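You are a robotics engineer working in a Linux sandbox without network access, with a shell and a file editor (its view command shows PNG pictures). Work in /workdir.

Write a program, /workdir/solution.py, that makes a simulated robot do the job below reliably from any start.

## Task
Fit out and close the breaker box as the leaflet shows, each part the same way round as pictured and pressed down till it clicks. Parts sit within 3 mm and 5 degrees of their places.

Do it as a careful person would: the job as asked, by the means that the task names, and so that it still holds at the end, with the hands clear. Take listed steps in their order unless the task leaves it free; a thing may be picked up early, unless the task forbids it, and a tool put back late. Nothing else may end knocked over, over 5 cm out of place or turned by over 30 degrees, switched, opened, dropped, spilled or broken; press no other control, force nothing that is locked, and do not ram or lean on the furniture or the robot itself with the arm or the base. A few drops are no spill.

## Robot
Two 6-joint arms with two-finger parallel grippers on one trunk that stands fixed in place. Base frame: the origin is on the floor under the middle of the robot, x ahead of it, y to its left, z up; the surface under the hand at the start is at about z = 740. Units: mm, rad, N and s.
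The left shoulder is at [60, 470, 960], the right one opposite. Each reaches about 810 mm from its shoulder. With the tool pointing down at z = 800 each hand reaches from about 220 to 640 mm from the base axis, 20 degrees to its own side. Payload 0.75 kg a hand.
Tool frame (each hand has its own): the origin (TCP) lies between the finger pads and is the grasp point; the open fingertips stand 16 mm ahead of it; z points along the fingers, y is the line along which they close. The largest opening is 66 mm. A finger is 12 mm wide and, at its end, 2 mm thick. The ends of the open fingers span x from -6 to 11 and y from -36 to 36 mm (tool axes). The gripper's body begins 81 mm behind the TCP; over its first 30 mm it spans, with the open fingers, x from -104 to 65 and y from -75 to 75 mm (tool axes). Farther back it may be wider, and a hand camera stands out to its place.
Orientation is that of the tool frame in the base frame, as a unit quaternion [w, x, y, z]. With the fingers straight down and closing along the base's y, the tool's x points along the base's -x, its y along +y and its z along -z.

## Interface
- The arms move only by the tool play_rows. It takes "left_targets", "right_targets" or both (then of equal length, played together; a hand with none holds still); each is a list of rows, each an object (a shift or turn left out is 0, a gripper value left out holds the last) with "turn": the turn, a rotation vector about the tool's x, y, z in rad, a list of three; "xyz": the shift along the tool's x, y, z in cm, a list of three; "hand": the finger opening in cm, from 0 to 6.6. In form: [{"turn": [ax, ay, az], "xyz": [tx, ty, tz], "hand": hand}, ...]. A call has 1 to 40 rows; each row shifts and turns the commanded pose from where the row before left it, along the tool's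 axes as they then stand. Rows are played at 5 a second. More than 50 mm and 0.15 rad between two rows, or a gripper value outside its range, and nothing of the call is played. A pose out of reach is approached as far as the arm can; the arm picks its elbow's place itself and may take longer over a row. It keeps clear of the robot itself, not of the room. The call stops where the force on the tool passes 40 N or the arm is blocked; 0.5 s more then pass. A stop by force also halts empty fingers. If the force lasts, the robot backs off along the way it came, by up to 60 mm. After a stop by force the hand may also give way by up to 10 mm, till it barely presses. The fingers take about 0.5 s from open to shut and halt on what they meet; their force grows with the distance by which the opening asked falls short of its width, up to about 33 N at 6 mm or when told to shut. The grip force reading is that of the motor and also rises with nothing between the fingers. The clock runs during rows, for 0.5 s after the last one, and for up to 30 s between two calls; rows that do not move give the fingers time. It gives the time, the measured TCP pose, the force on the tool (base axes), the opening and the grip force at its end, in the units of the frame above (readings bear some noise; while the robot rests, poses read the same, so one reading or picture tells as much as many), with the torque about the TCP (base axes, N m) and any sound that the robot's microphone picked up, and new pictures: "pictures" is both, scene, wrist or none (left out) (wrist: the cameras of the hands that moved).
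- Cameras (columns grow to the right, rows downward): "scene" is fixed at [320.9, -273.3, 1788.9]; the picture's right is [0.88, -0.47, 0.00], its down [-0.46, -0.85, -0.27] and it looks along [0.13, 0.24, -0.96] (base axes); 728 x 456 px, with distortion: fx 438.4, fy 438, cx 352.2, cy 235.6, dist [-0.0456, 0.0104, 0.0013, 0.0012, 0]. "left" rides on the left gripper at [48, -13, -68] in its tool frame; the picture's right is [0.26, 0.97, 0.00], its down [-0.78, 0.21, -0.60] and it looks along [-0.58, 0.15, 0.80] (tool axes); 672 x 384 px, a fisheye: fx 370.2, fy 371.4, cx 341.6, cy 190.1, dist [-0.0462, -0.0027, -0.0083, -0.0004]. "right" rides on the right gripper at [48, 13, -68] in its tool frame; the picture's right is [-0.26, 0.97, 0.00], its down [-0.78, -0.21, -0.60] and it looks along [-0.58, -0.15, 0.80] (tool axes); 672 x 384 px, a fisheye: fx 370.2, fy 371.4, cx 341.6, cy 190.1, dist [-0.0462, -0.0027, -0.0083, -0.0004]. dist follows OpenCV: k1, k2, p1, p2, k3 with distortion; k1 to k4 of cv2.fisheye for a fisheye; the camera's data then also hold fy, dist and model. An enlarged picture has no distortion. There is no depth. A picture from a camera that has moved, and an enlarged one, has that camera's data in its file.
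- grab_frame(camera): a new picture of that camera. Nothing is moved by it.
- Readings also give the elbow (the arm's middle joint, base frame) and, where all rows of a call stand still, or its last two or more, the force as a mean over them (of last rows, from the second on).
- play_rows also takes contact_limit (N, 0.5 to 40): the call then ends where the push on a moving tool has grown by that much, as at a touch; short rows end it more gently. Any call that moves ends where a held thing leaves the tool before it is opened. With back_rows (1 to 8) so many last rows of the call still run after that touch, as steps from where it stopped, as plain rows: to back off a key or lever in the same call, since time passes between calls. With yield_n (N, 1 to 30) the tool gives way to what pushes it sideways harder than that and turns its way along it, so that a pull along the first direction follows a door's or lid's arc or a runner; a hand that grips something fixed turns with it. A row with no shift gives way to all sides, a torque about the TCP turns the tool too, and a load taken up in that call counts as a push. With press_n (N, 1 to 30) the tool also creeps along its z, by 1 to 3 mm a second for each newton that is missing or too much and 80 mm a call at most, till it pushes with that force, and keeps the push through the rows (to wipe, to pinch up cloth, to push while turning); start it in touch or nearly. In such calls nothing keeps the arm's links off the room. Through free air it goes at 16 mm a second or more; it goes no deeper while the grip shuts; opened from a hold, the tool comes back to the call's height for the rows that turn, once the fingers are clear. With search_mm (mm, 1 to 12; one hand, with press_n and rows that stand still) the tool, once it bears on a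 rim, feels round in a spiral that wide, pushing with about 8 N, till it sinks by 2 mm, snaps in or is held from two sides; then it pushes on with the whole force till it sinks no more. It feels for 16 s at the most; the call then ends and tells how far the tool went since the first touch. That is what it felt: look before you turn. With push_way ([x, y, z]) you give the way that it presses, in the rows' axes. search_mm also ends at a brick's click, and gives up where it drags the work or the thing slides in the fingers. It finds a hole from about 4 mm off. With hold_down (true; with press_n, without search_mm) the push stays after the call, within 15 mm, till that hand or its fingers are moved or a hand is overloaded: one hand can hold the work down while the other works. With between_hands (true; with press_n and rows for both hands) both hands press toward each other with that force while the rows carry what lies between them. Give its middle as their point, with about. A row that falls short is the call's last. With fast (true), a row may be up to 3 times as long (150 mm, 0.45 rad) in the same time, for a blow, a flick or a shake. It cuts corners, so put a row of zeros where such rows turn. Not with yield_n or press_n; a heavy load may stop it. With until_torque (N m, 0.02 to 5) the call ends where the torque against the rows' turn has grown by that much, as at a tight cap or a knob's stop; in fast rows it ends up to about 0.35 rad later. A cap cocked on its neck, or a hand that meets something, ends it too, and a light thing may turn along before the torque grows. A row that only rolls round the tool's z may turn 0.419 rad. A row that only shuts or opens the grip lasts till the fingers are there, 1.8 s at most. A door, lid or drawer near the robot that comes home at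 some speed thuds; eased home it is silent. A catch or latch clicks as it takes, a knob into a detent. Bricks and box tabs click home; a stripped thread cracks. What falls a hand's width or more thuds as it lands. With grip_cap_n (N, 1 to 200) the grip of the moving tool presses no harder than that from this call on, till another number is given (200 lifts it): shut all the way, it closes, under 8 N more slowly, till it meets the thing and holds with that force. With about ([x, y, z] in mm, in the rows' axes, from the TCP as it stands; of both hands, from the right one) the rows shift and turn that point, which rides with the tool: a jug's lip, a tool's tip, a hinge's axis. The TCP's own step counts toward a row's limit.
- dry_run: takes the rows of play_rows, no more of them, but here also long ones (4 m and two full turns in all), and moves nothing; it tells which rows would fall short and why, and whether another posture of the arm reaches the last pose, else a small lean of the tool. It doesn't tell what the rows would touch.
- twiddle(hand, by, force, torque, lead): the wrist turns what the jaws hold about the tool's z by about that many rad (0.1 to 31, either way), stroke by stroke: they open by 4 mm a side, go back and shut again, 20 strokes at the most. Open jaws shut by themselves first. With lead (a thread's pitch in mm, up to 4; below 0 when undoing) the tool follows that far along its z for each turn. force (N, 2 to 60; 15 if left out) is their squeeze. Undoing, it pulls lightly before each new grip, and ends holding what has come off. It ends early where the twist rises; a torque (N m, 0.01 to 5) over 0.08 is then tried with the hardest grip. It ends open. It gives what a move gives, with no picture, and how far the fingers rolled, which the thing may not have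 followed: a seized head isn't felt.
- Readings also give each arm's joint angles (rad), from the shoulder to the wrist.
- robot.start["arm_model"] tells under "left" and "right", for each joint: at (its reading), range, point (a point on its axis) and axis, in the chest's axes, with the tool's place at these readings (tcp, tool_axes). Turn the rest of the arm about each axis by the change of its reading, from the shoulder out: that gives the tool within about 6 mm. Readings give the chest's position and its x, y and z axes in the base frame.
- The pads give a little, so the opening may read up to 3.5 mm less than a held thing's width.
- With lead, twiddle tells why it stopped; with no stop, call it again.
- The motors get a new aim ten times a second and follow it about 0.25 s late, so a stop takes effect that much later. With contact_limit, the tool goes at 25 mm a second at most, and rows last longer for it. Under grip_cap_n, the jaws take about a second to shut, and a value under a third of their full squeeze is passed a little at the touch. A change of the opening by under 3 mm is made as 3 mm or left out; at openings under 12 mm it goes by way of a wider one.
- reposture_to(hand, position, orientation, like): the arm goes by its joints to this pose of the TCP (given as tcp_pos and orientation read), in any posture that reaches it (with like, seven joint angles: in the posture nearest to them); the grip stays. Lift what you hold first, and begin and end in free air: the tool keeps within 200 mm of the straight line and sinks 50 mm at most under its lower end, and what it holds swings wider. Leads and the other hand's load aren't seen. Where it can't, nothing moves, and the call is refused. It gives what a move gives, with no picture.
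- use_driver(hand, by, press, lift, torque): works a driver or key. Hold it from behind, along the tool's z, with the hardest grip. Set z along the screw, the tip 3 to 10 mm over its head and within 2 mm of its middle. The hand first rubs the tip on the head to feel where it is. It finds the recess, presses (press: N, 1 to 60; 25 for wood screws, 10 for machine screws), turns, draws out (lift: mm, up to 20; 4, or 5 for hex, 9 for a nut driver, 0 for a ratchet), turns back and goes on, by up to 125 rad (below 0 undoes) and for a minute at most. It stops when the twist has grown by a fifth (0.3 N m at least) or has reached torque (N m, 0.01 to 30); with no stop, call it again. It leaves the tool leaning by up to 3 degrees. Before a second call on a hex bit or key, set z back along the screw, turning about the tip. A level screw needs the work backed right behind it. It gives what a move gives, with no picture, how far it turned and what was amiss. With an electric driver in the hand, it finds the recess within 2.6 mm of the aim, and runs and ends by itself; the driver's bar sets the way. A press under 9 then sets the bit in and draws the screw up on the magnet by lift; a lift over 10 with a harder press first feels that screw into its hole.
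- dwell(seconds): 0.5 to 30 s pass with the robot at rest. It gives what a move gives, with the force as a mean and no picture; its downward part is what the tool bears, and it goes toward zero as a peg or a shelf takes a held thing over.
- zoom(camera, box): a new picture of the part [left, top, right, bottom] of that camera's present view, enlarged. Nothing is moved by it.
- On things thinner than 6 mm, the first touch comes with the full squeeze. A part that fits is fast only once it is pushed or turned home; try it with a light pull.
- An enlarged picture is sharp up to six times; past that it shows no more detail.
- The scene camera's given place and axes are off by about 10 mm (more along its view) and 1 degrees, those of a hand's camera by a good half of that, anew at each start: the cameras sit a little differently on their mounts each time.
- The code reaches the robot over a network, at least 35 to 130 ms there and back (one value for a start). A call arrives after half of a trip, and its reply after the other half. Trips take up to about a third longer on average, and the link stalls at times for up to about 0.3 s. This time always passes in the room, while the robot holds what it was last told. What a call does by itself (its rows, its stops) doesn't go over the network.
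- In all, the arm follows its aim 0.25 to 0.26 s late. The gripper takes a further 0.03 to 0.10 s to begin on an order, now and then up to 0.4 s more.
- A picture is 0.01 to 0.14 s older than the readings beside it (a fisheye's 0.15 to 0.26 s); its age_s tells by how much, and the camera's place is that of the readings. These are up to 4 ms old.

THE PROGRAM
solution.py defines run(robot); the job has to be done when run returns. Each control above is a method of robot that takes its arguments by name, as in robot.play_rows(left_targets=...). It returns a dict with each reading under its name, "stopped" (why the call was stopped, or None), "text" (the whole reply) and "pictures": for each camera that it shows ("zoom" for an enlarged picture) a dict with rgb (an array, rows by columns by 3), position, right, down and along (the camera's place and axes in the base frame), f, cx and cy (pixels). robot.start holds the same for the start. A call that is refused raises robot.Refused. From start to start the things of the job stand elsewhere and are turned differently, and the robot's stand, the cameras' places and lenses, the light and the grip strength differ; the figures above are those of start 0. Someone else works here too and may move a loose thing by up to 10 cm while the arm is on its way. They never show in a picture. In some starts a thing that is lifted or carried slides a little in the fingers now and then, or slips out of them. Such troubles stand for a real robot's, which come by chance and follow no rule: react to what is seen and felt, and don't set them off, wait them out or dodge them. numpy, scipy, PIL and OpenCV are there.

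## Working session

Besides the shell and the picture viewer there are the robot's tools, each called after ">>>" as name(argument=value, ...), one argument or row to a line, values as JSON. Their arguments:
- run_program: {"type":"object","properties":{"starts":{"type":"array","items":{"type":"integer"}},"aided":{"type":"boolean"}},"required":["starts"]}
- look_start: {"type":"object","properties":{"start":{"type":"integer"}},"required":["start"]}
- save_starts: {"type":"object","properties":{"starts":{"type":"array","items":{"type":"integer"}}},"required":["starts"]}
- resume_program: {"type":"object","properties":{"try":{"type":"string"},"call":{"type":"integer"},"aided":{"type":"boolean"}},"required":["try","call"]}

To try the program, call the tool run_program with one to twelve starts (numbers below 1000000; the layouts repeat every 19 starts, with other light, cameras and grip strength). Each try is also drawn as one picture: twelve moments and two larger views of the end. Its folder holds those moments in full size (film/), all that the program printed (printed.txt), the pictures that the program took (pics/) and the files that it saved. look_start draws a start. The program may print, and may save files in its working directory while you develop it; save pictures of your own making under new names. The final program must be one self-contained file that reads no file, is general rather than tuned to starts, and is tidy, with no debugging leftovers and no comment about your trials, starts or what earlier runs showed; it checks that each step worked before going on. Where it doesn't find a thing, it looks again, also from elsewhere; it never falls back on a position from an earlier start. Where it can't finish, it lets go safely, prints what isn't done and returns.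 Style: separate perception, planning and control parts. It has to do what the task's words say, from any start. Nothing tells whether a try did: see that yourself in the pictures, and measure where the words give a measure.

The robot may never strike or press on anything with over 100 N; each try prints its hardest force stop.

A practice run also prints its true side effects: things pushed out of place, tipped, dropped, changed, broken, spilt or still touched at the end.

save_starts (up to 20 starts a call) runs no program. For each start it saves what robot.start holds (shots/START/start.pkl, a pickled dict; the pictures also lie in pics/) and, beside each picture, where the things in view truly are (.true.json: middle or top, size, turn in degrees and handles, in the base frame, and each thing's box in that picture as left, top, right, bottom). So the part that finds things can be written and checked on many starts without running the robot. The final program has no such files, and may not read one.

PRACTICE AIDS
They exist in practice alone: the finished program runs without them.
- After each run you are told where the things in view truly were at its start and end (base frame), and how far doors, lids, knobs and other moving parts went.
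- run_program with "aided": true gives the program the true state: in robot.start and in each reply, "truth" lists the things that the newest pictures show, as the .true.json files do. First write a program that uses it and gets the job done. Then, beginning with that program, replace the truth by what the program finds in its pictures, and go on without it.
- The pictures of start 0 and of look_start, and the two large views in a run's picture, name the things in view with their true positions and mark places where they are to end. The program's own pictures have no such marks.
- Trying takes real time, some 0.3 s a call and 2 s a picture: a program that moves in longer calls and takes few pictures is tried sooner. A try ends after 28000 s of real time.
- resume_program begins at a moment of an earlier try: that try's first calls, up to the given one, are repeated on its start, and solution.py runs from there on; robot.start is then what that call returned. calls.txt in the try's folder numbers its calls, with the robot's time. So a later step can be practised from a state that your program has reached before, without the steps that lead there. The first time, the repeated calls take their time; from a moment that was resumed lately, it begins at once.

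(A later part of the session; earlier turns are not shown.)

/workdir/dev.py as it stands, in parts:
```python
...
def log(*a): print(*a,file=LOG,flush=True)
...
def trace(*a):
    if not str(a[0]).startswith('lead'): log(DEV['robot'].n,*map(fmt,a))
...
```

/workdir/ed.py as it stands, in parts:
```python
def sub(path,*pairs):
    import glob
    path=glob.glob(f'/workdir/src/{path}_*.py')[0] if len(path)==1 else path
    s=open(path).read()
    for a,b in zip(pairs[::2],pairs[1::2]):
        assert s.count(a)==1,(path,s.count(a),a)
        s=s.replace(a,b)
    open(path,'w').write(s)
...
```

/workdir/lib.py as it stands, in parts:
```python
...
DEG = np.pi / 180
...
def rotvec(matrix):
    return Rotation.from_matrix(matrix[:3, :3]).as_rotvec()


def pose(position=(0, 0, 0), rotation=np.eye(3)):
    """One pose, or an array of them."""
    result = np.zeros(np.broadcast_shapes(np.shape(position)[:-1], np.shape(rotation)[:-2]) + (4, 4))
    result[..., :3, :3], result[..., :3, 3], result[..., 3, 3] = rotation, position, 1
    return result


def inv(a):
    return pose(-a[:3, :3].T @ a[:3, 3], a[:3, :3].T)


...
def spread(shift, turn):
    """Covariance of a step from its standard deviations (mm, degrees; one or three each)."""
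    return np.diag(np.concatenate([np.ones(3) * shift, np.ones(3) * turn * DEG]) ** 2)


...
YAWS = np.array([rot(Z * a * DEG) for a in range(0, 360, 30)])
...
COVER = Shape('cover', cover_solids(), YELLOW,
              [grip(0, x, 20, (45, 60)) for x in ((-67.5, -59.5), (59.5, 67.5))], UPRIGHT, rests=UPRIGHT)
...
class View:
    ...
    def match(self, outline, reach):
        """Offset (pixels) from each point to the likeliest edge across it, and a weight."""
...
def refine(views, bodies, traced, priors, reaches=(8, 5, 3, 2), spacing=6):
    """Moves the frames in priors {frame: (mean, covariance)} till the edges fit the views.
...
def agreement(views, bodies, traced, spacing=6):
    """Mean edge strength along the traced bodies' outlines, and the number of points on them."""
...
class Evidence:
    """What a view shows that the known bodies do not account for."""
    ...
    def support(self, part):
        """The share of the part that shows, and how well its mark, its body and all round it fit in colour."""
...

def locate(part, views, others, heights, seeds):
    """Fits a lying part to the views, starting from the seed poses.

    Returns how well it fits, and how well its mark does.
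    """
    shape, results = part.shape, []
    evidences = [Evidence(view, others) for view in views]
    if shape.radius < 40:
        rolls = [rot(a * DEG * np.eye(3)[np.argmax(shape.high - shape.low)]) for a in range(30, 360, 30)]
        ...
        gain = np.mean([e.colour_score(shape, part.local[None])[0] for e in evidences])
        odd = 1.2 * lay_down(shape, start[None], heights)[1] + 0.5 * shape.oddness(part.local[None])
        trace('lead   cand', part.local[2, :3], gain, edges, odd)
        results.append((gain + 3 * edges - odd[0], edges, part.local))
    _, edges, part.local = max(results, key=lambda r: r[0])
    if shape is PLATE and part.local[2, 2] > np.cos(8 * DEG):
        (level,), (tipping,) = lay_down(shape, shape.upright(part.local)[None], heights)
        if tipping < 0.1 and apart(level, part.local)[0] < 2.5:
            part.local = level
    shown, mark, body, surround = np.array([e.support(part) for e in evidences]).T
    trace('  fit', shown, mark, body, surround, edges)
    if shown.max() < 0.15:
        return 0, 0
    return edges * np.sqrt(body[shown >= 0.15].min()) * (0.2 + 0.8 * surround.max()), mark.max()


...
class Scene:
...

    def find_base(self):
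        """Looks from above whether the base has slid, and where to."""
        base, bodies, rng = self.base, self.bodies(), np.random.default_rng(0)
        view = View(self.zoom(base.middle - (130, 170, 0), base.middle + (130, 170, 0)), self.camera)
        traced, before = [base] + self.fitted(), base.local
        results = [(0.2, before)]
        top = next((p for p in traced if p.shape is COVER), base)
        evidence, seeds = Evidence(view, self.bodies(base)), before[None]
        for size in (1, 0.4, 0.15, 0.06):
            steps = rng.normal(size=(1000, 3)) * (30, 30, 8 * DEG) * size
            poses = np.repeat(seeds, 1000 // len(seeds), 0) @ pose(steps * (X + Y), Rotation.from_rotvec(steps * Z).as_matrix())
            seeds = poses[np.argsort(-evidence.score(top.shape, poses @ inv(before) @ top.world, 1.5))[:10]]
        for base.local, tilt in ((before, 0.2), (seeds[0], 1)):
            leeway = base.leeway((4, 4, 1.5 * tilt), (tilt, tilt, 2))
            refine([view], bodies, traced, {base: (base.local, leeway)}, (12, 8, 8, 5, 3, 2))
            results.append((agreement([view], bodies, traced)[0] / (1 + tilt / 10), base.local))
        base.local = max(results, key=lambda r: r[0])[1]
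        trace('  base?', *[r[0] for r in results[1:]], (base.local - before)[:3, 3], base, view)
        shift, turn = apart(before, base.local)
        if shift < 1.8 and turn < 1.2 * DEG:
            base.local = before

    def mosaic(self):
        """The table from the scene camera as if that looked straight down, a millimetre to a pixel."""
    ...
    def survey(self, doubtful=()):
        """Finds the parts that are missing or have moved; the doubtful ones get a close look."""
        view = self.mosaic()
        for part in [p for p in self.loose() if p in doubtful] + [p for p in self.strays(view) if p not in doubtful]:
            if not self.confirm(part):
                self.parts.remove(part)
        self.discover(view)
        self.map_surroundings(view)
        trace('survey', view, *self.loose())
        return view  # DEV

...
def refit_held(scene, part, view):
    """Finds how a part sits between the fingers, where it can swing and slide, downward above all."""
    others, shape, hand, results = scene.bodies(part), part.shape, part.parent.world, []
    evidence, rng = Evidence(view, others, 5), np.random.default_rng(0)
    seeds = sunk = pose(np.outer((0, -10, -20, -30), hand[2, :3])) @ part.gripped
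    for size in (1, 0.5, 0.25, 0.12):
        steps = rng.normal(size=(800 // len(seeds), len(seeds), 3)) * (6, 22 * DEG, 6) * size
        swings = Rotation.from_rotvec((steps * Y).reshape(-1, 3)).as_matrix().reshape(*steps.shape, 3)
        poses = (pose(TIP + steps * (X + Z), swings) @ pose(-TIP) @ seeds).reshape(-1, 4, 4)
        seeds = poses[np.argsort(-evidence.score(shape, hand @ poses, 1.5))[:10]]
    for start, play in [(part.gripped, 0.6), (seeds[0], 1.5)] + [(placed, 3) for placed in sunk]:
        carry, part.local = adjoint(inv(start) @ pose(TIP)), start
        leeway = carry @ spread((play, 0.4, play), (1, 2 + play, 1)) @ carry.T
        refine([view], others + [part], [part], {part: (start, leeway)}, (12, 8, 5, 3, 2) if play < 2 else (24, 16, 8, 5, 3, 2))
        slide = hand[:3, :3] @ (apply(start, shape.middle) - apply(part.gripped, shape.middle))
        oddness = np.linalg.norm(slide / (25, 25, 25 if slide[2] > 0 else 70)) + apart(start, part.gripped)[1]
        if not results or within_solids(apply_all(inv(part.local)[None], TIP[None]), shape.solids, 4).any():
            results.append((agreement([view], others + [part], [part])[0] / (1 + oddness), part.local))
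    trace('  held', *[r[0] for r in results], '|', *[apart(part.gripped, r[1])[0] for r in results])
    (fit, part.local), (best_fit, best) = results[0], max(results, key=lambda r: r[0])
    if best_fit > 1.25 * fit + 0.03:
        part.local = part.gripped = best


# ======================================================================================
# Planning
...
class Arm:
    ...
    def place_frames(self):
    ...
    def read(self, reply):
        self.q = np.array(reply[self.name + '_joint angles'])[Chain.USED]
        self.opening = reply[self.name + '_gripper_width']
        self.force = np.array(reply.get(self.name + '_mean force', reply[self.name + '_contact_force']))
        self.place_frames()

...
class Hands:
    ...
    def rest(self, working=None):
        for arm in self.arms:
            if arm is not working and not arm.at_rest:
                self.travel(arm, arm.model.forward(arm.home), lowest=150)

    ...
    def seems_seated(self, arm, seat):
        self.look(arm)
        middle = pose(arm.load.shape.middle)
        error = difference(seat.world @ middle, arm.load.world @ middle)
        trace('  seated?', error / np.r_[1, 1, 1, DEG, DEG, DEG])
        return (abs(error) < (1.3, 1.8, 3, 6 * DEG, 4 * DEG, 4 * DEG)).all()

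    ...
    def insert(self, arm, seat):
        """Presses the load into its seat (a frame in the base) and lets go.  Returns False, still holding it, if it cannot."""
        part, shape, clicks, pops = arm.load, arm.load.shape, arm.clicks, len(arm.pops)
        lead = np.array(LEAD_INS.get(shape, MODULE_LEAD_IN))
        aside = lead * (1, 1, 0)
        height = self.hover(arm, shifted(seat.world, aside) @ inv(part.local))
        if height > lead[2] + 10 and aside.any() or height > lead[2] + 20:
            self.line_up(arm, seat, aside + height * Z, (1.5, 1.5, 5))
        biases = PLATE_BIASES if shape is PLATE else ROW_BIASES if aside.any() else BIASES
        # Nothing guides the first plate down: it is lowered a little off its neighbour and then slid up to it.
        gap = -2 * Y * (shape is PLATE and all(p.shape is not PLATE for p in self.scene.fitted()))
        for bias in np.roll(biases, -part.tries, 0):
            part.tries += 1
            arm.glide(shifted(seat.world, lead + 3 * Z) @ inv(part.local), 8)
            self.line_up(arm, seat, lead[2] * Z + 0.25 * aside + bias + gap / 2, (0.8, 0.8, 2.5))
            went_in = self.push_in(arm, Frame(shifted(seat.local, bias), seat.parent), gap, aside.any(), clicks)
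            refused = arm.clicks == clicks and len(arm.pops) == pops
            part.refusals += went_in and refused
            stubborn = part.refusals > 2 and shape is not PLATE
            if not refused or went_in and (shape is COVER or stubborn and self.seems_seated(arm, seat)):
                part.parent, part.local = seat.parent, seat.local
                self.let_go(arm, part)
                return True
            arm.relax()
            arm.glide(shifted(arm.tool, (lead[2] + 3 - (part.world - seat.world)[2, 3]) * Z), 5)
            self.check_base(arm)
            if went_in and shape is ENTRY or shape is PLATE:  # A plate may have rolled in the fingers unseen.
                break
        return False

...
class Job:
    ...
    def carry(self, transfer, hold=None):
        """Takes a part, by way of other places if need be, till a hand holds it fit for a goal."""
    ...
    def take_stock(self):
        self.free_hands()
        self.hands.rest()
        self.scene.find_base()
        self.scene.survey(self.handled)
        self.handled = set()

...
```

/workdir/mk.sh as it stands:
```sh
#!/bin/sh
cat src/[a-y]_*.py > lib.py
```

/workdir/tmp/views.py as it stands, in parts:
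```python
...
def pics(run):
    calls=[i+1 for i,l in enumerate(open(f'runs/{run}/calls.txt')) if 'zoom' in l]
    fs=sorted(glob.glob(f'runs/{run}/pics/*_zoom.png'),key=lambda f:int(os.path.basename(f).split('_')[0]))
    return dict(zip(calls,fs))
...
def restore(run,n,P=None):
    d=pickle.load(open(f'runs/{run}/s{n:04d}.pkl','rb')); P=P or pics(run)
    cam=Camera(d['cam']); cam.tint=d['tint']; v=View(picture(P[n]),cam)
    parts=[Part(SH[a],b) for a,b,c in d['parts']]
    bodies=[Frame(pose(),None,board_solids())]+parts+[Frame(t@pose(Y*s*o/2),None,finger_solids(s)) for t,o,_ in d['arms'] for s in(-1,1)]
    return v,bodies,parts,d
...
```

View /workdir/tmp/m.png

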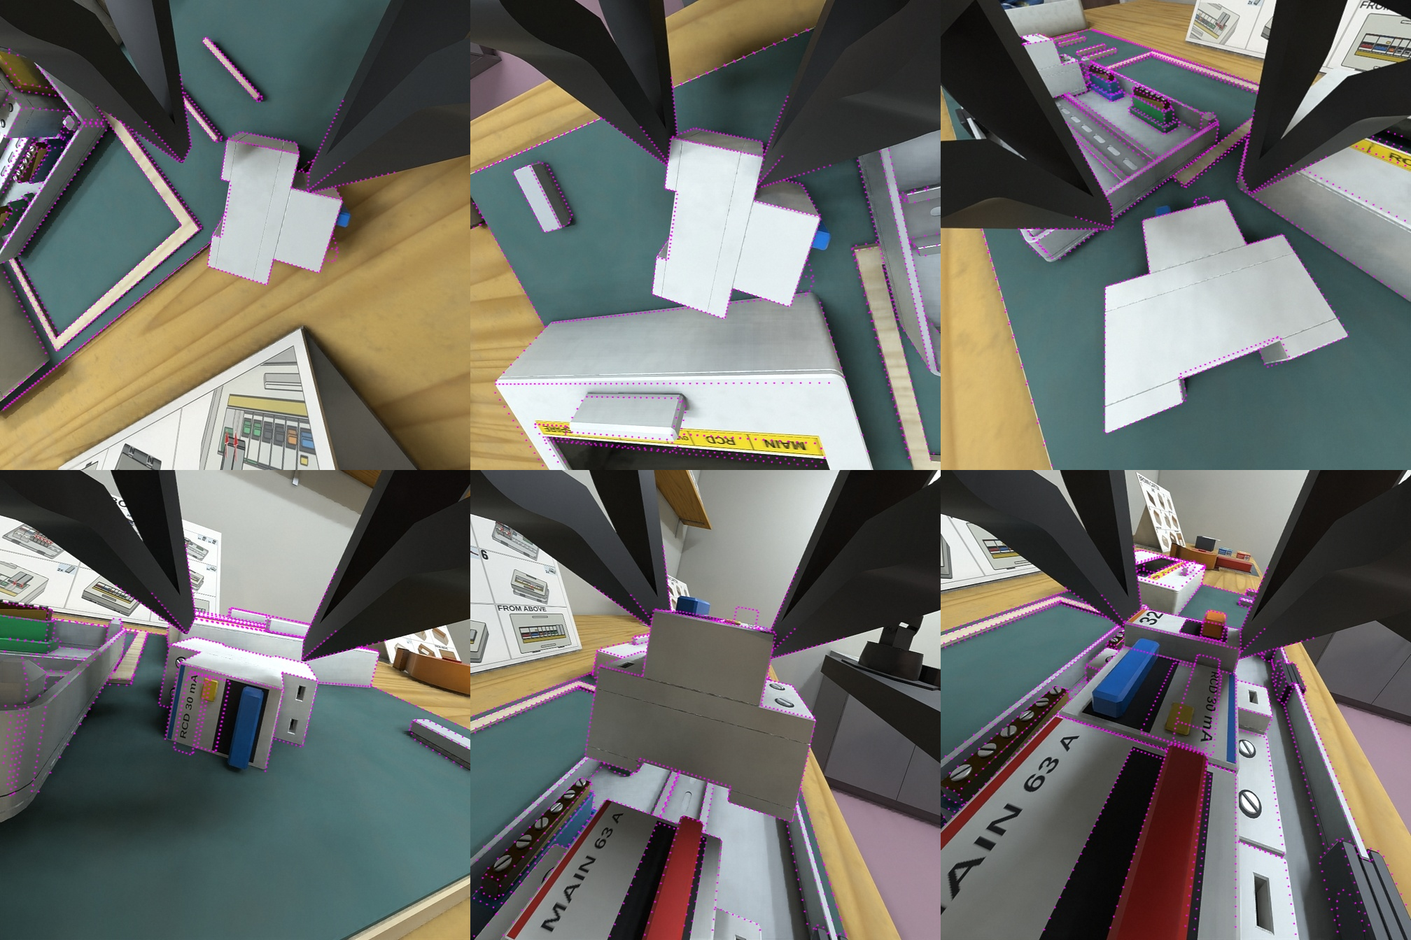

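```bash
cd /workdir && cat > tmp/way.py <<'EOF'
import sys; sys.path.insert(0,'/workdir')
import os; os.environ['OPENBLAS_NUM_THREADS']='1'
exec(open('tmp/views.py').read())
cv2.setNumThreads(1)
lib.trace=lambda *a:None
runs=[os.path.basename(r) for p in sys.argv[1:] for r in sorted(glob.glob(f'runs/{p}*'))]
for run in runs:
    if 'start159' in run: continue
    P=pics(run)
    for l in open(f'runs/{run}/log.txt'):
        m=re.match(r'(\d+)\s+(lying|carrying) <(.{5,7}?)\s+\[([^\]]*)\].*? v(\d+)',l)
        if not m or m[3][:5] not in('main ','safet','orang','black','green','cover'): continue
        n=int(m[5])
        try: v,bodies,parts,d=restore(run,n,P)
        except Exception as e: continue
        mid=np.array([float(x) for x in m[4].split()])
        part=min([p for p in parts if p.shape.name.startswith(m[3][:5])],key=lambda p:np.linalg.norm(p.middle-mid))
        t=time.time()
        e=Evidence(v,[b for b in bodies if b is not part])
        marks=[]
        for part.local in part.local@pose(rotation=YAWS[::6]): marks.append(e.support(part)[1])
        print(run,n,m[2],m[3][:5].strip(),'%.2f %.2f %.2f'%(*marks,marks[0]-marks[1]),'%.2f'%(time.time()-t),flush=True)
EOF
(python3 - 042 043 045 < tmp/way.py > tmp/way_a.txt 2>&1 &) ; python3 - 044 050 < tmp/way.py > tmp/way_b.txt 2>&1; sleep 45; cat tmp/way_a.txt tmp/way_b.txt | wc -l; cat tmp/way_a.txt tmp/way_b.txt | sort -k7,7g | head -50
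```

```text
2106
050_start198 705 lying safet 0.09 0.92 -0.83 0.04
050_start198 656 carrying safet 0.02 0.84 -0.82 0.04
050_start198 648 lying safet 0.02 0.78 -0.76 0.04
050_start198 734 lying safet 0.15 0.86 -0.71 0.05
050_start198 687 carrying safet 0.06 0.76 -0.70 0.07
050_start198 662 carrying safet 0.25 0.89 -0.64 0.04
050_start198 748 carrying safet 0.08 0.72 -0.64 0.06
050_start198 752 carrying safet 0.08 0.71 -0.63 0.06
050_start198 676 lying safet 0.23 0.85 -0.62 0.08
050_start198 691 carrying safet 0.24 0.86 -0.62 0.06
050_start198 743 carrying safet 0.19 0.78 -0.59 0.05
043_start168 567 lying main 0.10 0.33 -0.24 0.04
043_start169 473 carrying main 0.10 0.33 -0.23 0.05
043_start168 551 carrying main 0.22 0.33 -0.12 0.04
044_start178 218 lying main 0.70 0.82 -0.12 0.03
050_start195 753 carrying black 0.85 0.97 -0.11 0.03
044_start172 531 carrying safet 0.23 0.33 -0.10 0.03
050_start195 749 carrying black 0.86 0.96 -0.10 0.04
050_start197 226 lying main 0.72 0.81 -0.10 0.03
042_start1070 341 lying safet 0.07 0.13 -0.06 0.06
043_start169 466 carrying main 0.27 0.33 -0.06 0.03
044_start172 537 carrying safet 0.29 0.33 -0.04 0.05
050_start195 853 carrying green 0.07 0.11 -0.03 0.05
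050_start199 638 carrying main 0.07 0.08 -0.01 0.04
042_start1070 349 carrying safet 0.33 0.33 0.00 0.05
042_start1070 353 carrying safet 0.33 0.33 0.00 0.05
042_start1097 698 carrying black 0.99 0.99 -0.00 0.06
043_start162 378 carrying main 0.33 0.33 0.00 0.05
043_start162 383 carrying main 0.33 0.33 0.00 0.05
043_start168 577 carrying main 0.33 0.33 0.00 0.04
043_start168 582 carrying main 0.33 0.33 0.00 0.04
044_start177 324 carrying safet 0.33 0.33 0.00 0.05
044_start177 328 carrying safet 0.33 0.33 0.00 0.04
044_start179 806 carrying safet 0.33 0.33 -0.00 0.03
045_start1027 540 carrying safet 0.33 0.33 0.00 0.03
045_start1027 544 carrying safet 0.33 0.33 0.00 0.05
045_start182 767 carrying orang 0.05 0.06 -0.00 0.07
045_start183 646 carrying safet 0.33 0.33 0.00 0.03
045_start183 651 carrying safet 0.33 0.33 0.00 0.05
050_start191 525 carrying safet 0.33 0.33 0.00 0.03
050_start191 529 carrying safet 0.33 0.33 0.00 0.05
050_start196 343 carrying safet 0.33 0.33 0.00 0.04
050_start196 347 carrying safet 0.33 0.33 0.00 0.04
043_start168 545 carrying main 0.34 0.33 0.01 0.03
044_start176 562 carrying orang 0.34 0.33 0.01 0.08
044_start177 316 lying safet 0.09 0.08 0.01 0.04
044_start180 973 carrying green 0.24 0.23 0.01 0.05
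050_start199 633 carrying main 0.09 0.08 0.01 0.03
043_start168 665 carrying safet 0.35 0.33 0.02 0.03
042_start1097 702 carrying black 0.99 0.95 0.03 0.05
```

```bash
cd /workdir && cat ed.py && python3 - <<'EOF'
from ed import *
sub('e','''def locate(part, views, others, heights, seeds):''','''def face_mark(part, evidences):
    """Turns a part end for end if its mark plainly shows on the other side.  Returns whether it did."""
    if part.shape.mark == part.shape.material:
        return False
    ways, marks = part.local @ pose(rotation=YAWS[::6]), []
    for part.local in ways:
        marks.append([e.support(part)[1] for e in evidences])
    turned = max(np.subtract(marks[1], marks[0]), key=abs) > 0.4
    part.local = ways[int(turned)]
    trace('  FLIPPED', part.shape.name, *marks) if turned else 0
    return turned


def locate(part, views, others, heights, seeds):''')
sub('e','''            part.local = level
    shown,''','''            part.local = level
    face_mark(part, evidences)
    shown,''')
sub('f','''        part.local = part.gripped = best
''','''        part.local = part.gripped = best
    if face_mark(part, [evidence]):
        part.gripped = part.local
''')
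EOF
cat mkfinal.py; cat t4.py; cat src/h_arm.py
```

```text
def sub(path,*pairs):
    import glob
    path=glob.glob(f'/workdir/src/{path}_*.py')[0] if len(path)==1 else path
    s=open(path).read()
    for a,b in zip(pairs[::2],pairs[1::2]):
        assert s.count(a)==1,(path,s.count(a),a)
        s=s.replace(a,b)
    open(path,'w').write(s)
def span(path,start,end,new):
    import glob
    path=glob.glob(f'/workdir/src/{path}_*.py')[0] if len(path)==1 else path
    s=open(path).read(); assert s.count(start)==1,(s.count(start),start); i=s.index(start); j=s.index(end,i+1) if end else len(s)
    open(path,'w').write(s[:i]+new+s[j:])
import ast,glob,re,sys
src=''.join(open(f).read() for f in sorted(glob.glob('/workdir/src/[a-y]_*.py')))
lines=src.split('\n'); drop=set()
def is_trace(n): return isinstance(n,ast.Call) and getattr(n.func,'id','')=='trace' or isinstance(n,ast.IfExp) and is_trace(n.body)
for n in ast.walk(ast.parse(src)):
    if isinstance(n,ast.Expr) and is_trace(n.value): drop|=set(range(n.lineno-1,n.end_lineno))
s='\n'.join(l for i,l in enumerate(lines) if i not in drop and '# DEV' not in l)
s=s.replace("        view = self.look(arm, 3)\n","        self.look(arm, 3)\n")
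s=re.sub(r'\n+(# ={20,}\n# [^=\n]+\n# ={20,}\n)\n*',r'\n\n\n\1\n',s)
tree=ast.parse(s)
assert not re.search(r'(?<!np.)\btrace\(|traceback|DEV',s)
# unused names
for f in ast.walk(tree):
    if isinstance(f,ast.FunctionDef):
        st={n.id for n in ast.walk(f) if isinstance(n,ast.Name) and isinstance(n.ctx,ast.Store)}|{a.arg for a in f.args.args}
        ld={n.id for n in ast.walk(f) if isinstance(n,ast.Name) and isinstance(n.ctx,ast.Load)}
        if st-ld-{'_','self'}: print('unused in',f.name,st-ld-{'_','self'})
names=set(re.findall(r'(?:def|class) (\w+)',s))|set(re.findall(r'self\.(\w+)',s))|set(re.findall(r'\b[A-Z][A-Z_]+\b',s))
print('used once:',[n for n in names if len(re.findall(r'\b'+n+r'\b',s))==1],'long lines:',sum(len(l)>130 for l in s.split('\n')),'lines',s.count('\n'))
open(sys.argv[1] if len(sys.argv)>1 else '/workdir/solution.py','w').write(s)
import lib,sys,time
from fake import *
np.set_printoptions(precision=2,suppress=True,linewidth=200,legacy='1.25')
L=open('tmp/t4_%s.log'%sys.argv[1],'w')
def fmt(a): return f'{a:.2f}' if isinstance(a,(float,np.floating)) else ' '.join(map(fmt,a)) if isinstance(a,tuple) else str(a)
lib.trace=lambda *a: print(*map(fmt,a),file=L,flush=True)
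RUNS={0:'016_start19',1:'016_start20',2:'016_start21',4:'016_start23',5:'016_start24',8:'016_start27',9:'016_start28',11:'016_start30',12:'016_start31',13:'016_start32',17:'016_start36',3:'005_start3',7:'005_start7',15:'005_start15',14:'008_start14'}
BAD=[]
def crop(sc,p,k):
    v=View(p.close_up,sc.camera); r=1.2*p.shape.radius*v.f/(inv(sc.camera.world)@p.world)[2,3]; s=150/r; im=overlay(v,sc.bodies(),[p],s,5/s); u=v.project(p.middle)*s
    im=cv2.getRectSubPix(im,(300,300),tuple(u)); cv2.putText(im,f'{k} {p.shape.name}',(3,14),0,0.5,(255,0,0)); return im
if __name__=='__main__':
  for k in [int(a) for a in sys.argv[1:]] or RUNS:
    lib.trace('=====',k); t=time.process_time(); r=Fake(RUNS[k]); sc=Scene(r); ag=sc.find_board(); v=sc.survey(); out=[]
    for p in sc.loose():
        key=p.shape.name.split()[0]; T=[t for t in r.truth if key in t['name']]
        V=apply(p.world,p.shape.corners); c=(V.min(0)+V.max(0))/2; c=p.middle; t0=min(T,key=lambda t:np.linalg.norm(t['centre']-r.b-c)); e=c-(t0['centre']-r.b); tilt=np.arccos(np.clip(p.world[2,2],-1,1))/DEG
        dt=min(abs(tilt-t0['tilt']),abs(180-tilt-t0['tilt']) if p.shape is ENTRY else 999)
        if np.linalg.norm(e)>2.8 or dt>5: BAD.append(crop(sc,p,k)); out.append(f"{key} {e.round(0)} t{tilt:.0f}/{t0['tilt']:.0f} f{p.fit:.2f}")
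    print(k,'ag %.2f'%ag,'zooms',r.n,'%.0fs'%(time.process_time()-t),'minfit %.2f'%min(p.fit for p in sc.loose()),'MISSING' if any(sc.missing(s) for s in LARGEST_FIRST) else '',[s.name for s in LARGEST_FIRST if sc.missing(s)],*out)
    show([overlay(v,sc.bodies(),scale=1.5,spacing=2,flip=True)],f'tmp/det{k}.png',1)
  if BAD: show(BAD[:15],'tmp/bad%s.png'%sys.argv[1],cols=5)

# ======================================================================================
# Control: one arm
# ======================================================================================

class Setback(Exception):
    """A step did not go as planned."""


class Stopped(Setback):
    """A move was cut short."""


class Empty(Setback):
    """The fingers shut on nothing."""


class Arm:
    """Moves an arm by its joints, allowing for their friction and give."""

    GIVE = np.array([4.0, 3.0, 4.0, 20.0, 15.0, 30.0]) / 1000  # rad per N m
    FRICTION = np.array([[-2.4, -4, -7.3, -1, -3.5, -2], [2.2, 2.8, 6.5, 3.5, 2.5, 2.5]]) / 1000
    SAG = np.array([[0, -66, -29, -150, -80, 0], [0, -16, -30, -150, -70, 0]]) / 1000  # rad per m of lever
    JITTER = np.array([0.6, 2, 3.5, 1.5, 1.5, 4]) / 1000
    DEEPEST = 12  # how far a press can take the tool beyond its goal without anything giving way

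    def __init__(self, robot, name):
        start = robot.start
        self.robot, self.name = robot, name
        self.side = 1 if name == 'left' else -1
        self.chain = Chain(start['arm_model'][name])
        w, x, y, z = start[name + '_orientation']
        tool = pose(start[name + '_tcp_pos'], Rotation.from_quat([x, y, z, w]).as_matrix())
        self.shoulder = pose(start['chest position'] + self.chain.shoulder)
        self.model = Calibration(self.chain, self.shoulder, inv(tool) @ camera_pose(start['pictures'][name]))
        self.hand = Frame(pose())
        self.camera = Camera(self.model.mount, self.hand)
        self.fingers = [Frame(pose(), self.hand, finger_solids(side)) for side in (-1, 1)]
        self.links = [Frame(pose(), self.hand, gripper_solids())] + [
            Frame(pose(), None, [box(50, 50, (-60, 340), OTHER, traced=False)]) for _ in range(2)]
        self.learnt_lag, self.trim = np.zeros((2, 2, 6))
        self.correction = (np.zeros(6), np.zeros(6))
        self.clicks, self.pops, self.load = 0, [], None
        self.read(start)
        self.aim = self.home = self.q

    def stand_aside(self):
        """Takes the arm out of the scene camera's way, to the place where it rests from then on."""
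        self.home = plan_rest(self, self.robot.start['pictures']['scene']['position'])
        self.swing([self.home])
        self.sync()

    def anchor(self, robot_pose):
        self.model = Calibration(self.chain, robot_pose @ self.shoulder, self.model.mount)
        self.place_frames()

    @property
    def tool(self):
        return self.hand.local

    @property
    def at_rest(self):
        return abs(self.q - self.home).max() < 0.1

    def local_error(self, q):
        """What the last picture showed beyond the calibration; it fades as the arm moves on."""
        where, step = self.correction
        return step * np.exp(-((q - where) ** 2).sum() / 0.2 ** 2)

    def place_frames(self):
        self.hand.local = nudged(self.model.forward(self.q), self.local_error(self.q))
        self.camera.local = self.model.mount
        for side, finger in zip((-1, 1), self.fingers):
            finger.local = pose(Y * side * self.opening / 2)
        _, points, axes = self.model.frames(self.q)
        for link, start, end in zip(self.links[1:], points[1:], points[2:]):
            along = unit(end - start)
            link.local = pose(start, np.c_[np.cross(axes[1], along), axes[1], along])

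    def read(self, reply):
        self.q = np.array(reply[self.name + '_joint angles'])[Chain.USED]
        self.opening = reply[self.name + '_gripper_width']
        self.force = np.array(reply.get(self.name + '_mean force', reply[self.name + '_contact_force']))
        self.place_frames()

    def heed(self, reply):
        """Takes in the reply to a move; the parts that click home are counted, less those that pop out again."""
        self.read(reply)
        sounds = str(reply.get('heard'))
        self.clicks += sounds.count('snap') - sounds.count('pop')
        self.pops += [apply(self.tool, TIP)] * sounds.count('pop')
        if reply['stopped'] or 'now the measured' in reply['text']:
            self.aim = self.q
            raise Stopped(f"the {self.name} arm was stopped: {reply['stopped']}")

    def joints_for(self, tool):
        q = self.model.solve(tool)[0]
        return self.model.solve(nudged(tool, -self.local_error(q)))[0]

    def jacobian(self, q, point):
        """Motion of a point of the tool (mm) and turn of the tool, for each joint's turn."""
        tool, points, axes = self.model.frames(q)
        return np.c_[np.cross(axes, apply(tool, point) - points), axes].T

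    def lags(self, q):
        """How far the aim leads each joint that turns back (first row) or forth (second row)."""
        tool, points, axes = self.chain.frames(q)
        levers = np.cross(points[3] + 60 * tool[:3, 2] - points, axes)[:, 2] / 1000
        return self.FRICTION + self.SAG * levers + self.learnt_lag + self.trim

    def sync(self):
        """Tells the robot the aim outright, since a sum of many rows drifts."""
        tool = self.shoulder @ self.chain.frames(self.aim)[0]
        orientation = np.roll(Rotation.from_matrix(tool[:3, :3]).as_quat(), 1)
        self.heed(self.robot.reposture_to(hand=self.name, position=tool[:3, 3].tolist(), orientation=orientation.tolist(),
                                          like=np.insert(self.aim, 2, 0).tolist()))

    def send(self, aims, opening=None, still=0):
        """Plays a list of joint aims, one to a row where they lie near enough together."""
        rows, last = [], self.chain.frames(self.aim)[0]
        for aim in aims:
            tool = self.chain.frames(aim)[0]
            shift, turn = apart(last, tool)
            count = int(max(shift / 48, turn / 0.145)) + 1
            way = [between(last, tool, i / count) for i in range(count + 1)]
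            rows += [{'xyz': list(step[:3] / 10), 'turn': list(step[3:])} for step in map(difference, way, way[1:])]
            self.aim, last = aim, tool
        rows += [{'xyz': [0, 0, 0]} for _ in range(still)]
        if opening is not None:
            rows[0]['hand'] = float(np.clip(opening, 0, 66)) / 10
        for first in range(0, len(rows), 40):
            self.heed(self.robot.play_rows(**{self.name + '_targets': rows[first:first + 40]}))

    def follow(self, path, opening=None, still=0, push=None):
        """Leads the joints through the path and tells which way each went last.

        A joint that is to stand still is aimed well within its friction.  push adds a force: (vector, point of the tool).
        """
        aims, last, heading = [], self.q, np.zeros(6)
        low, high = self.lags(self.q)
        margin = np.minimum((high - low) / 2, 0.009)
        idle = np.clip(self.aim - self.q, low + margin, high - margin)
        for q in path:
            moves = abs(q - last) > 0.0008
            heading, last = np.where(moves, np.sign(q - last), heading), np.where(moves, q, last)
            aims.append(q + np.select([heading < 0, heading > 0], list(self.lags(q)), idle))
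            if push is not None:
                aims[-1] += self.GIVE * (push[0] @ self.jacobian(q, push[1])[:3]) / 1000
        self.send(aims, opening, still)
        return np.array([heading < 0, heading > 0])

    def follow_freely(self, path, opening=None, still=0):
        """Follows a path in free air, and learns from where the joints come to rest."""
        before, way = self.q, np.array([[-1], [1]])
        went = self.follow(path, opening, still)
        excess, moved = np.clip(self.aim - self.q - self.lags(self.q), -0.006, 0.006), abs(self.q - before) > 0.002
        self.learnt_lag += 0.08 * went * moved * (excess + self.trim)
        self.trim = np.clip(np.where(moved, 0.3 * (self.trim + went * excess),
                                     self.trim + 0.7 * went * way * np.maximum(way * excess, 0)), -0.009, 0.009)

    def swing(self, waypoints, opening=None, pace=35):
        """Travels through joint waypoints in free air, easing in and out; pace is in mm a row."""
        path = []
        for a, b in zip([self.q] + list(waypoints), waypoints):
            count = int(max(abs(b - a) * [700, 700, 450, 300, 300, 280]) / pace * 1.3) + 1
            path += [a + (b - a) * (1 - np.cos(np.pi * (i + 1) / count)) / 2 for i in range(count)]
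        self.trim *= 0
        self.follow(path, opening, still=1)

    def line(self, goal, pace):
        shift, turn = apart(self.tool, goal)
        count = int(max(shift, 200 * turn) / pace) + 1
        return [self.joints_for(between(self.tool, goal, (i + 1) / count)) for i in range(count)]

    def glide(self, goal, pace=10, opening=None):
        self.trim *= 0
        self.follow(self.line(goal, pace), opening)

    def step_to(self, goal, point, within=(0.8, 0.8, 1.5)):
        """Joint angles that bring a point of the tool near its goal; a joint turns only if that is worth its jitter."""
        scale = np.r_[within, [0.018 * min(within)] * 3]
        error = np.r_[-self.miss(goal, point), rotvec(goal @ inv(self.tool))] / scale
        used = np.array(list(itertools.product((0, 1), repeat=6)))[:, None]
        slopes = used * self.jacobian(self.q, point) / scale[:, None]
        across = slopes.transpose(0, 2, 1)
        steps = np.linalg.solve(across @ slopes + np.eye(6) / 0.04 ** 2, across @ error[:, None])
        costs = (((slopes @ steps)[..., 0] - error) ** 2).sum(1) + ((slopes * self.JITTER) ** 2).sum((1, 2))
        return self.q + steps[costs.argmin(), :, 0]

    def miss(self, goal, point):
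        return apply(self.tool, point) - apply(goal, point)

    def settle(self, goal, point, within=(0.8, 0.8, 1.5), tries=12):
        """Corrects in free air till the point of the tool is where the goal has it."""
        for _ in range(tries):
            if (abs(self.miss(goal, point)) < within).all() and apart(self.tool, goal)[1] < 2 * DEG:
                break
            self.follow_freely([self.step_to(goal, point, np.minimum(within, (1, 1, 2)))])

    def lower(self, goal, point, beyond):
        """Goes down to a pose and a little beyond, in short steps, till something holds the tool up."""
        start = self.miss(goal, point)[2]
        for height in np.linspace(start, -beyond, int(max(start + beyond, 0) / 3) + 2)[1:]:
            if self.miss(goal, point)[2] > height + 1:
                self.follow([self.step_to(shifted(goal, height * Z), point)])
            trace('  lower', height, self.miss(goal, point), self.force)
            if self.miss(goal, point)[2] > height + 4.5:
                break

    def work_in(self, goal, point):
        """Lowers the load into a seat, circling under a light push where it catches.  Returns whether it had to circle."""
        self.lower(goal, point, 2)
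        circled = False
        for radius, force in ((0, 6), (1.5, 6), (2.5, 7), (3.5, 8), (1.5, 10), (3, 11)):
            height = self.miss(goal, point)[2]
            if height < (3.2 if radius else 2):
                break
            offsets = [radius * rot(Z * a)[0] for a in np.arange(9 if radius else 0) * np.pi / 4] + [0 * X]
            self.follow([self.joints_for(shifted(goal, o + (height - 1) * Z)) for o in offsets], push=(-force * Z, point))
            trace('  wiggle', radius, self.miss(goal, point), self.force, self.opening)
            if 4 < self.miss(goal, point)[2] < height - 2:
                self.lower(goal, point, 2)
            circled = radius > 0
        return circled

    def slide(self, goal, point):
        """Moves a load that rests on something sideways till it is over its goal."""
        for _ in range(3):
            self.follow([self.step_to(shifted(goal, self.miss(goal, point)[2] * Z), point, (0.8, 0.5, 1))])
            trace('  slide', self.miss(goal, point), self.force)
            if abs(self.miss(goal, point)[1]) < 0.8:
                break

    def press(self, goal, point, hardest, clicks):
        """Presses down harder and harder till the count of clicks has passed the given one, or something gives way."""
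        for force in np.linspace(10, hardest, round((hardest - 10) / 4) + 1):
            if self.clicks > clicks or self.miss(goal, point)[2] < -self.DEEPEST:
                break
            q = self.step_to(shifted(goal, self.miss(goal, point)[2] * Z), point)
            q[1] = max(q[1], self.q[1]) + 0.002
            try:
                self.follow([q], push=(-force * Z, point), still=1)
            except Stopped:
                break
            trace('  press', force, self.miss(goal, point), self.force, self.opening)
        self.relax()

    def haul(self, goals):
        """Drags what the fingers hold through some poses, pushing as hard as that takes."""
        push = np.zeros(3)
        for goal in goals:
            for _ in range(6):
                try:
                    self.follow(self.line(goal, 2.5), push=(push, TIP))
                except Stopped:
                    push = np.zeros(3)
                trace('  haul', push, self.miss(goal, TIP), self.force, self.opening)
                if np.linalg.norm(self.miss(goal, TIP)) < 2:
                    break
                push = np.clip(push - np.clip(0.6 * self.miss(goal, TIP), -4, 4), -15, 15)

    def relax(self):
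        self.send([self.q + self.lags(self.q).mean(0)])

    def grip(self, opening):
        self.send([self.aim], opening, still=3)
```

```bash
cd /workdir && sed -n 60,128p src/c_kinematics.py; grep -nE "=====|SETBACK|base\?|dragged|!!" runs/050_start196/log.txt | grep -v snap | tail -50
```

```text
    """

    JOINT_NOISE = np.array([0.6, 0.6, 0.6, 1.5, 1.5, 1.5]) / 1000
    PRIOR = block_diag(spread((25, 25, 15), (0.25, 0.25, 1.0)),
                       np.diag([0.005, 0.012, 0.012, 0.05, 0.04, 0.06]) ** 2, spread((5, 5, 9), 0.5))

    def __init__(self, chain, shoulder, mount):
        self.chain, self.nominal = chain, (shoulder, mount)
        self.shoulder, self.offsets, self.mount = shoulder, np.zeros(6), mount
        self.covariance = self.PRIOR
        self.sightings, self.mounts = [], []

    def frames(self, q):
        tool, points, axes = self.chain.frames(q + self.offsets)
        return self.shoulder @ tool, apply(self.shoulder, points), axes @ self.shoulder[:3, :3].T

    def forward(self, q):
        return self.frames(q)[0]

    def solve(self, tools):
        q, reach = self.chain.solve(inv(self.shoulder) @ tools)
        return q - self.offsets, reach

    def linearised(self, q):
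        """The camera's pose, its slope in the fitted values, and the scatter that they leave."""
        tool, points, axes = self.frames(q)
        camera = tool @ self.mount
        turn = camera[:3, :3]
        joints = np.c_[np.cross(axes, camera[:3, 3] - points) @ turn, axes @ turn].T
        slope = np.c_[adjoint(inv(camera) @ self.shoulder), joints, np.eye(6)]
        return camera, slope, joints * self.JOINT_NOISE ** 2 @ joints.T + spread(0.3, 0.1)

    def doubt(self, q):
        """Covariance of the tool's pose, as far as it shows in the hand's pictures."""
        _, slope, noise = self.linearised(q)
        carry = adjoint(self.mount)
        return carry @ (slope @ self.covariance @ slope.T + noise) @ carry.T

    def add_sighting(self, q, tool, information):
        carry = adjoint(inv(self.mount))
        doubt = carry @ np.linalg.inv(information + np.linalg.inv(spread(50, 20))) @ carry.T
        self.sightings.append((q, tool @ self.mount, np.linalg.inv(4 * doubt + self.linearised(q)[2])))
        del self.sightings[8:-32]
        self.fit()

    def add_mount(self, mount, information):
        doubt = np.linalg.inv(information + np.linalg.inv(spread(50, 20)))
        self.mounts.append((mount, np.linalg.inv(9 * doubt + spread(0.3, 0.1))))
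        self.fit()

    def fit(self):
        stiffness = np.linalg.inv(self.PRIOR)
        for _ in range(4 if len(self.sightings) < 10 else 1):
            pull = np.r_[difference(self.shoulder, self.nominal[0]), -self.offsets,
                         difference(self.mount, self.nominal[1])]
            terms = [(np.eye(18)[12:], difference(self.mount, m), w) for m, w in self.mounts]
            for q, seen, weight in self.sightings:
                camera, slope, _ = self.linearised(q)
                terms.append((slope, difference(camera, seen), weight))
            step, trust = np.zeros(18), np.ones(len(terms))
            for _ in range(3):
                self.covariance = np.linalg.inv(
                    stiffness + sum(t * s.T @ w @ s for t, (s, _, w) in zip(trust, terms)))
                step = self.covariance @ (stiffness @ pull
                                          + sum(t * s.T @ w @ r for t, (s, r, w) in zip(trust, terms)))
                trust = [1 / (1 + (r - s @ step) @ w @ (r - s @ step) / 15) for s, r, w in terms]
            self.shoulder, self.mount = nudged(self.shoulder, step[:6]), nudged(self.mount, step[12:])
            self.offsets = self.offsets + step[6:12]

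116:153 ===== t=241 real=243 cpu=20 mem=263 neutral bar
117:155   base? 0.60 0.56 [-0.4 -0.   0. ] <base [55. -0. 19.] t0> v155
171:214 ===== t=335 real=330 cpu=24 mem=263 earth bar
172:216   base? 0.55 0.51 [-0.5  0.3  0. ] <base [54.  0. 19.] t0/0 err [ 0.4  0.2 -0.1] dy-0> v216
229:280 ===== t=457 real=444 cpu=27 mem=263 main switch
230:282   base? 0.55 0.51 [-0.3 -0.   0. ] <base [54. -0. 19.] t0/0 err [ 0.4 -0.  -0.1] dy0> v282
263:316   base? 0.54 0.50 [-0.2 -0.2  0. ] <base [54.  0. 19.] t0/0 err [ 0.2  0.1 -0. ] dy0> v316
275:327 ===== t=508 real=510 cpu=30 mem=263 safety switch
276:329   base? 0.50 0.47 [-0.1 -0.1  0.1] <base [54.  0. 19.] t0/0 err [0.2 0.2 0.1] dy0> v329
358:418   base? 0.44 0.42 [-0.3  0.1  0.1] <base [54.  0. 19.] t0/0 err [-0.   0.3  0.2] dy-0> v418
369:428 ===== t=674 real=677 cpu=36 mem=263 orange breaker
370:430   base? 0.45 0.43 [-0.   0.3  0.1] <base [54.  0. 19.] t0/0 err [0.  0.2 0.3] dy-0> v430
401:465   base? 0.41 0.40 [-0.2 -0.2  0.1] <base [54.  0. 19.] t0/0 err [0.  0.3 0.4] dy-0> v465
410:473 ===== t=729 real=749 cpu=39 mem=263 black breaker
411:475   base? 0.43 0.42 [ 0.  -0.7  0.1] <base [54.  0. 19.] t0/0 err [0.3 0.1 0.5] dy0> v475
442:507   base? 0.42 0.41 [-0.2  0.6  0.1] <base [54.  1. 19.] t0/0 err [-0.  -0.2  0.5] dy-0> v507
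455:519 ===== t=785 real=820 cpu=43 mem=263 black breaker
456:521   base? 0.45 0.43 [-0.2  0.5  0.1] <base [54.  1. 20.] t1/0 err [0.1 0.2 0.6] dy0> v521
488:553   base? 0.42 0.41 [-0.2  0.5  0.1] <base [54.  1. 20.] t0/0 err [0.1 0.2 0.7] dy0> v553
497:561 ===== t=839 real=888 cpu=46 mem=263 green breaker
498:563   base? 0.43 0.42 [-0.2  0.3  0.1] <base [54.  1. 20.] t0/0 err [0.2 0.2 0.7] dy0> v563
529:595   base? 0.43 0.42 [-0.1  1.2  0.1] <base [54.  2. 20.] t0/0 err [0.1 0.5 0.5] dy0> v595
540:605 ===== t=893 real=952 cpu=50 mem=263 green breaker
541:607   base? 0.45 0.43 [-0.8  0.3  0.1] <base [54.  2. 20.] t0/0 err [-0.   0.7  0.7] dy0> v607
574:640   base? 0.43 0.41 [-0.4  0.3  0.1] <base [54.  2. 20.] t0/0 err [-0.1  0.8  0.6] dy0> v640
585:650 ===== t=946 real=1024 cpu=54 mem=263 busbar
586:652   base? 0.44 0.42 [-0.3  0.7  0.1] <base [54.  2. 20.] t0/0 err [-0.1  0.7  0.8] dy0> v652
617:681 ===== t=984 real=1065 cpu=57 mem=263 cover
618:683   base? 0.44 0.42 [0.1 0.4 0.1] <base [54.  2. 20.] t1/0 err [-0.1  0.8  0.9] dy0> v683
628:   !! 697 ['stopped in row 3 (right hand): the force on the tool passed its limit at 51 N (the readings are from after the stop); the commanded pose is now the measured one'] stopped in row 3 (right hand): the force on the tool passed its limit at 51 N (the readings are from after the stop); the commanded pose is now the measured one
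629:697 SETBACK the right arm was stopped: stopped in row 3 (right hand): the force on the tool passed its limit at 51 N (the readings are from after the stop); the commanded pose is now the measured one 
631:704   base? 0.46 0.44 [-3.8  0.3  0.1] <base [50.  1. 20.] t1> v704
636:715   base? 0.46 0.44 [-0.1  0.1  0.1] <base [50.  2. 20.] t1> v715
657:745   dragged <base [56. -2. 19.] t0> v745
658:746   base? 0.41 0.39 [ 0.1 -1.4  0. ] <base [56. -4. 19.] t1> v746
673:765   dragged <base [55. -1. 19.] t1> v765
674:766   base? 0.40 0.39 [ 0.1 -1.1  0.1] <base [55. -2. 19.] t1> v766
686:782   dragged <base [55. -1. 19.] t1> v782
687:782 SETBACK the base does not go where it should 
689:789   base? 0.46 0.44 [-0.1 -1.7  0.2] <base [55. -2. 19.] t1> v789
691:799   base? 0.46 0.44 [-0.1 -1.7  0.1] <base [55. -2. 19.] t1> v799
697:804 SETBACK the cover is not where it was 
699:810   base? 0.46 0.44 [-0.1 -1.7  0.2] <base [55. -2. 19.] t1> v810
705:824   base? 0.46 0.44 [-0.1 -1.7  0.2] <base [55. -2. 19.] t1> v824
751:879 ===== t=1248 real=1325 cpu=72 mem=263 blanking plate
752:881   base? 0.45 0.43 [-0.5 -1.5  0.1] <base [55. -2. 20.] t0/0 err [-0.  -0.3  0.5] dy-1> v881
784:918 ===== t=1311 real=1385 cpu=75 mem=263 blanking plate
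785:920   base? 0.44 0.41 [-0.1 -1.7  0. ] <base [55. -2. 19.] t0/0 err [0.2 0.  0.5] dy-0> v920
819:955 ===== t=1362 real=1441 cpu=77 mem=263 nest
820:956   base? 0.45 0.42 [ 0.9 -2.   0. ] <base [55. -2. 20.] t1/0 err [0.4 0.2 0.5] dy-0> v956
```

```bash
cd /workdir && python3 - <<'EOF'
from ed import *
sub('i','''            if not refused or went_in and (shape is COVER or stubborn and self.seems_seated(arm, seat)):''',
'''            if arm.clicks > clicks or went_in and (not refused or shape is COVER or stubborn and self.seems_seated(arm, seat)):''')
sub('c','''    def fit(self):
        stiffness = np.linalg.inv(self.PRIOR)''','''    def carry(self, move):
        """Moves the arm as a whole against the board."""
        self.shoulder, self.nominal = move @ self.shoulder, (move @ self.nominal[0], self.nominal[1])
        self.sightings = [(q, move @ seen, weight) for q, seen, weight in self.sightings]

    def fit(self):
        stiffness = np.linalg.inv(self.PRIOR)''')
sub('f','''    def find_base(self):''','''    def follow_board(self, view):
        """Corrects the camera's and the arms' places if a view from straight above shows that the board has slid."""
        camera, before, bodies = view.camera, view.camera.local, self.bodies()
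        old_fit = agreement([view], bodies, [self.board])[0]
        refine([view], bodies, [self.board], {camera: (before, spread((8, 8, 0.1), (0.002, 0.002, 1)))}, (20, 12, 8, 5, 3, 2))
        move = camera.local @ inv(before)
        trace('  board?', old_fit, agreement([view], bodies, [self.board])[0], move[:3, 3], rotvec(move)[2] / DEG)
        if agreement([view], bodies, [self.board])[0] < max(1.3 * old_fit, 0.2):
            camera.local = before
            return
        self.camera.parent.local = move @ self.camera.parent.local
        for arm in self.arms:
            arm.model.carry(move)
            arm.place_frames()
        for part in self.parts:
            part.close_up = None

    def find_base(self):''')
sub('f','''        view = self.mosaic()
        for part in [p for''','''        view = self.mosaic()
        self.follow_board(view)
        self.find_base()
        for part in [p for''')
sub('j','''        self.hands.rest()
        self.scene.find_base()
''','''        self.hands.rest()
''')
EOF
./mk.sh; sed -n 1,25p runs/050_start196/calls.txt; sed -n 700,716p runs/050_start196/calls.txt
```

```text
1 8.6 s play_rows
2 13.1 s play_rows
3 13.9 s reposture_to
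4 22.5 s play_rows
5 25.4 s play_rows
6 26.2 s reposture_to
7 26.3 s zoom
8 26.6 s zoom
9 26.7 s zoom
10 26.7 s zoom
11 27.0 s zoom
12 27.1 s zoom
13 27.1 s zoom
14 27.2 s zoom
15 27.3 s zoom
16 27.3 s zoom
17 27.4 s zoom
18 27.5 s zoom
19 28.0 s zoom
20 28.6 s zoom
21 29.3 s zoom
22 30.0 s zoom
23 30.2 s zoom
24 30.3 s zoom
25 31.1 s zoom
700 1021.8 s play_rows
701 1030.4 s play_rows
702 1031.2 s play_rows
703 1031.9 s reposture_to
704 1032.0 s zoom
705 1032.6 s zoom
706 1032.6 s zoom
707 1032.7 s zoom
708 1032.8 s zoom
709 1032.8 s zoom
710 1032.9 s zoom
711 1033.0 s zoom
712 1033.0 s zoom
713 1033.2 s zoom
714 1033.7 s zoom
715 1033.9 s zoom
716 1043.3 s play_rows
```

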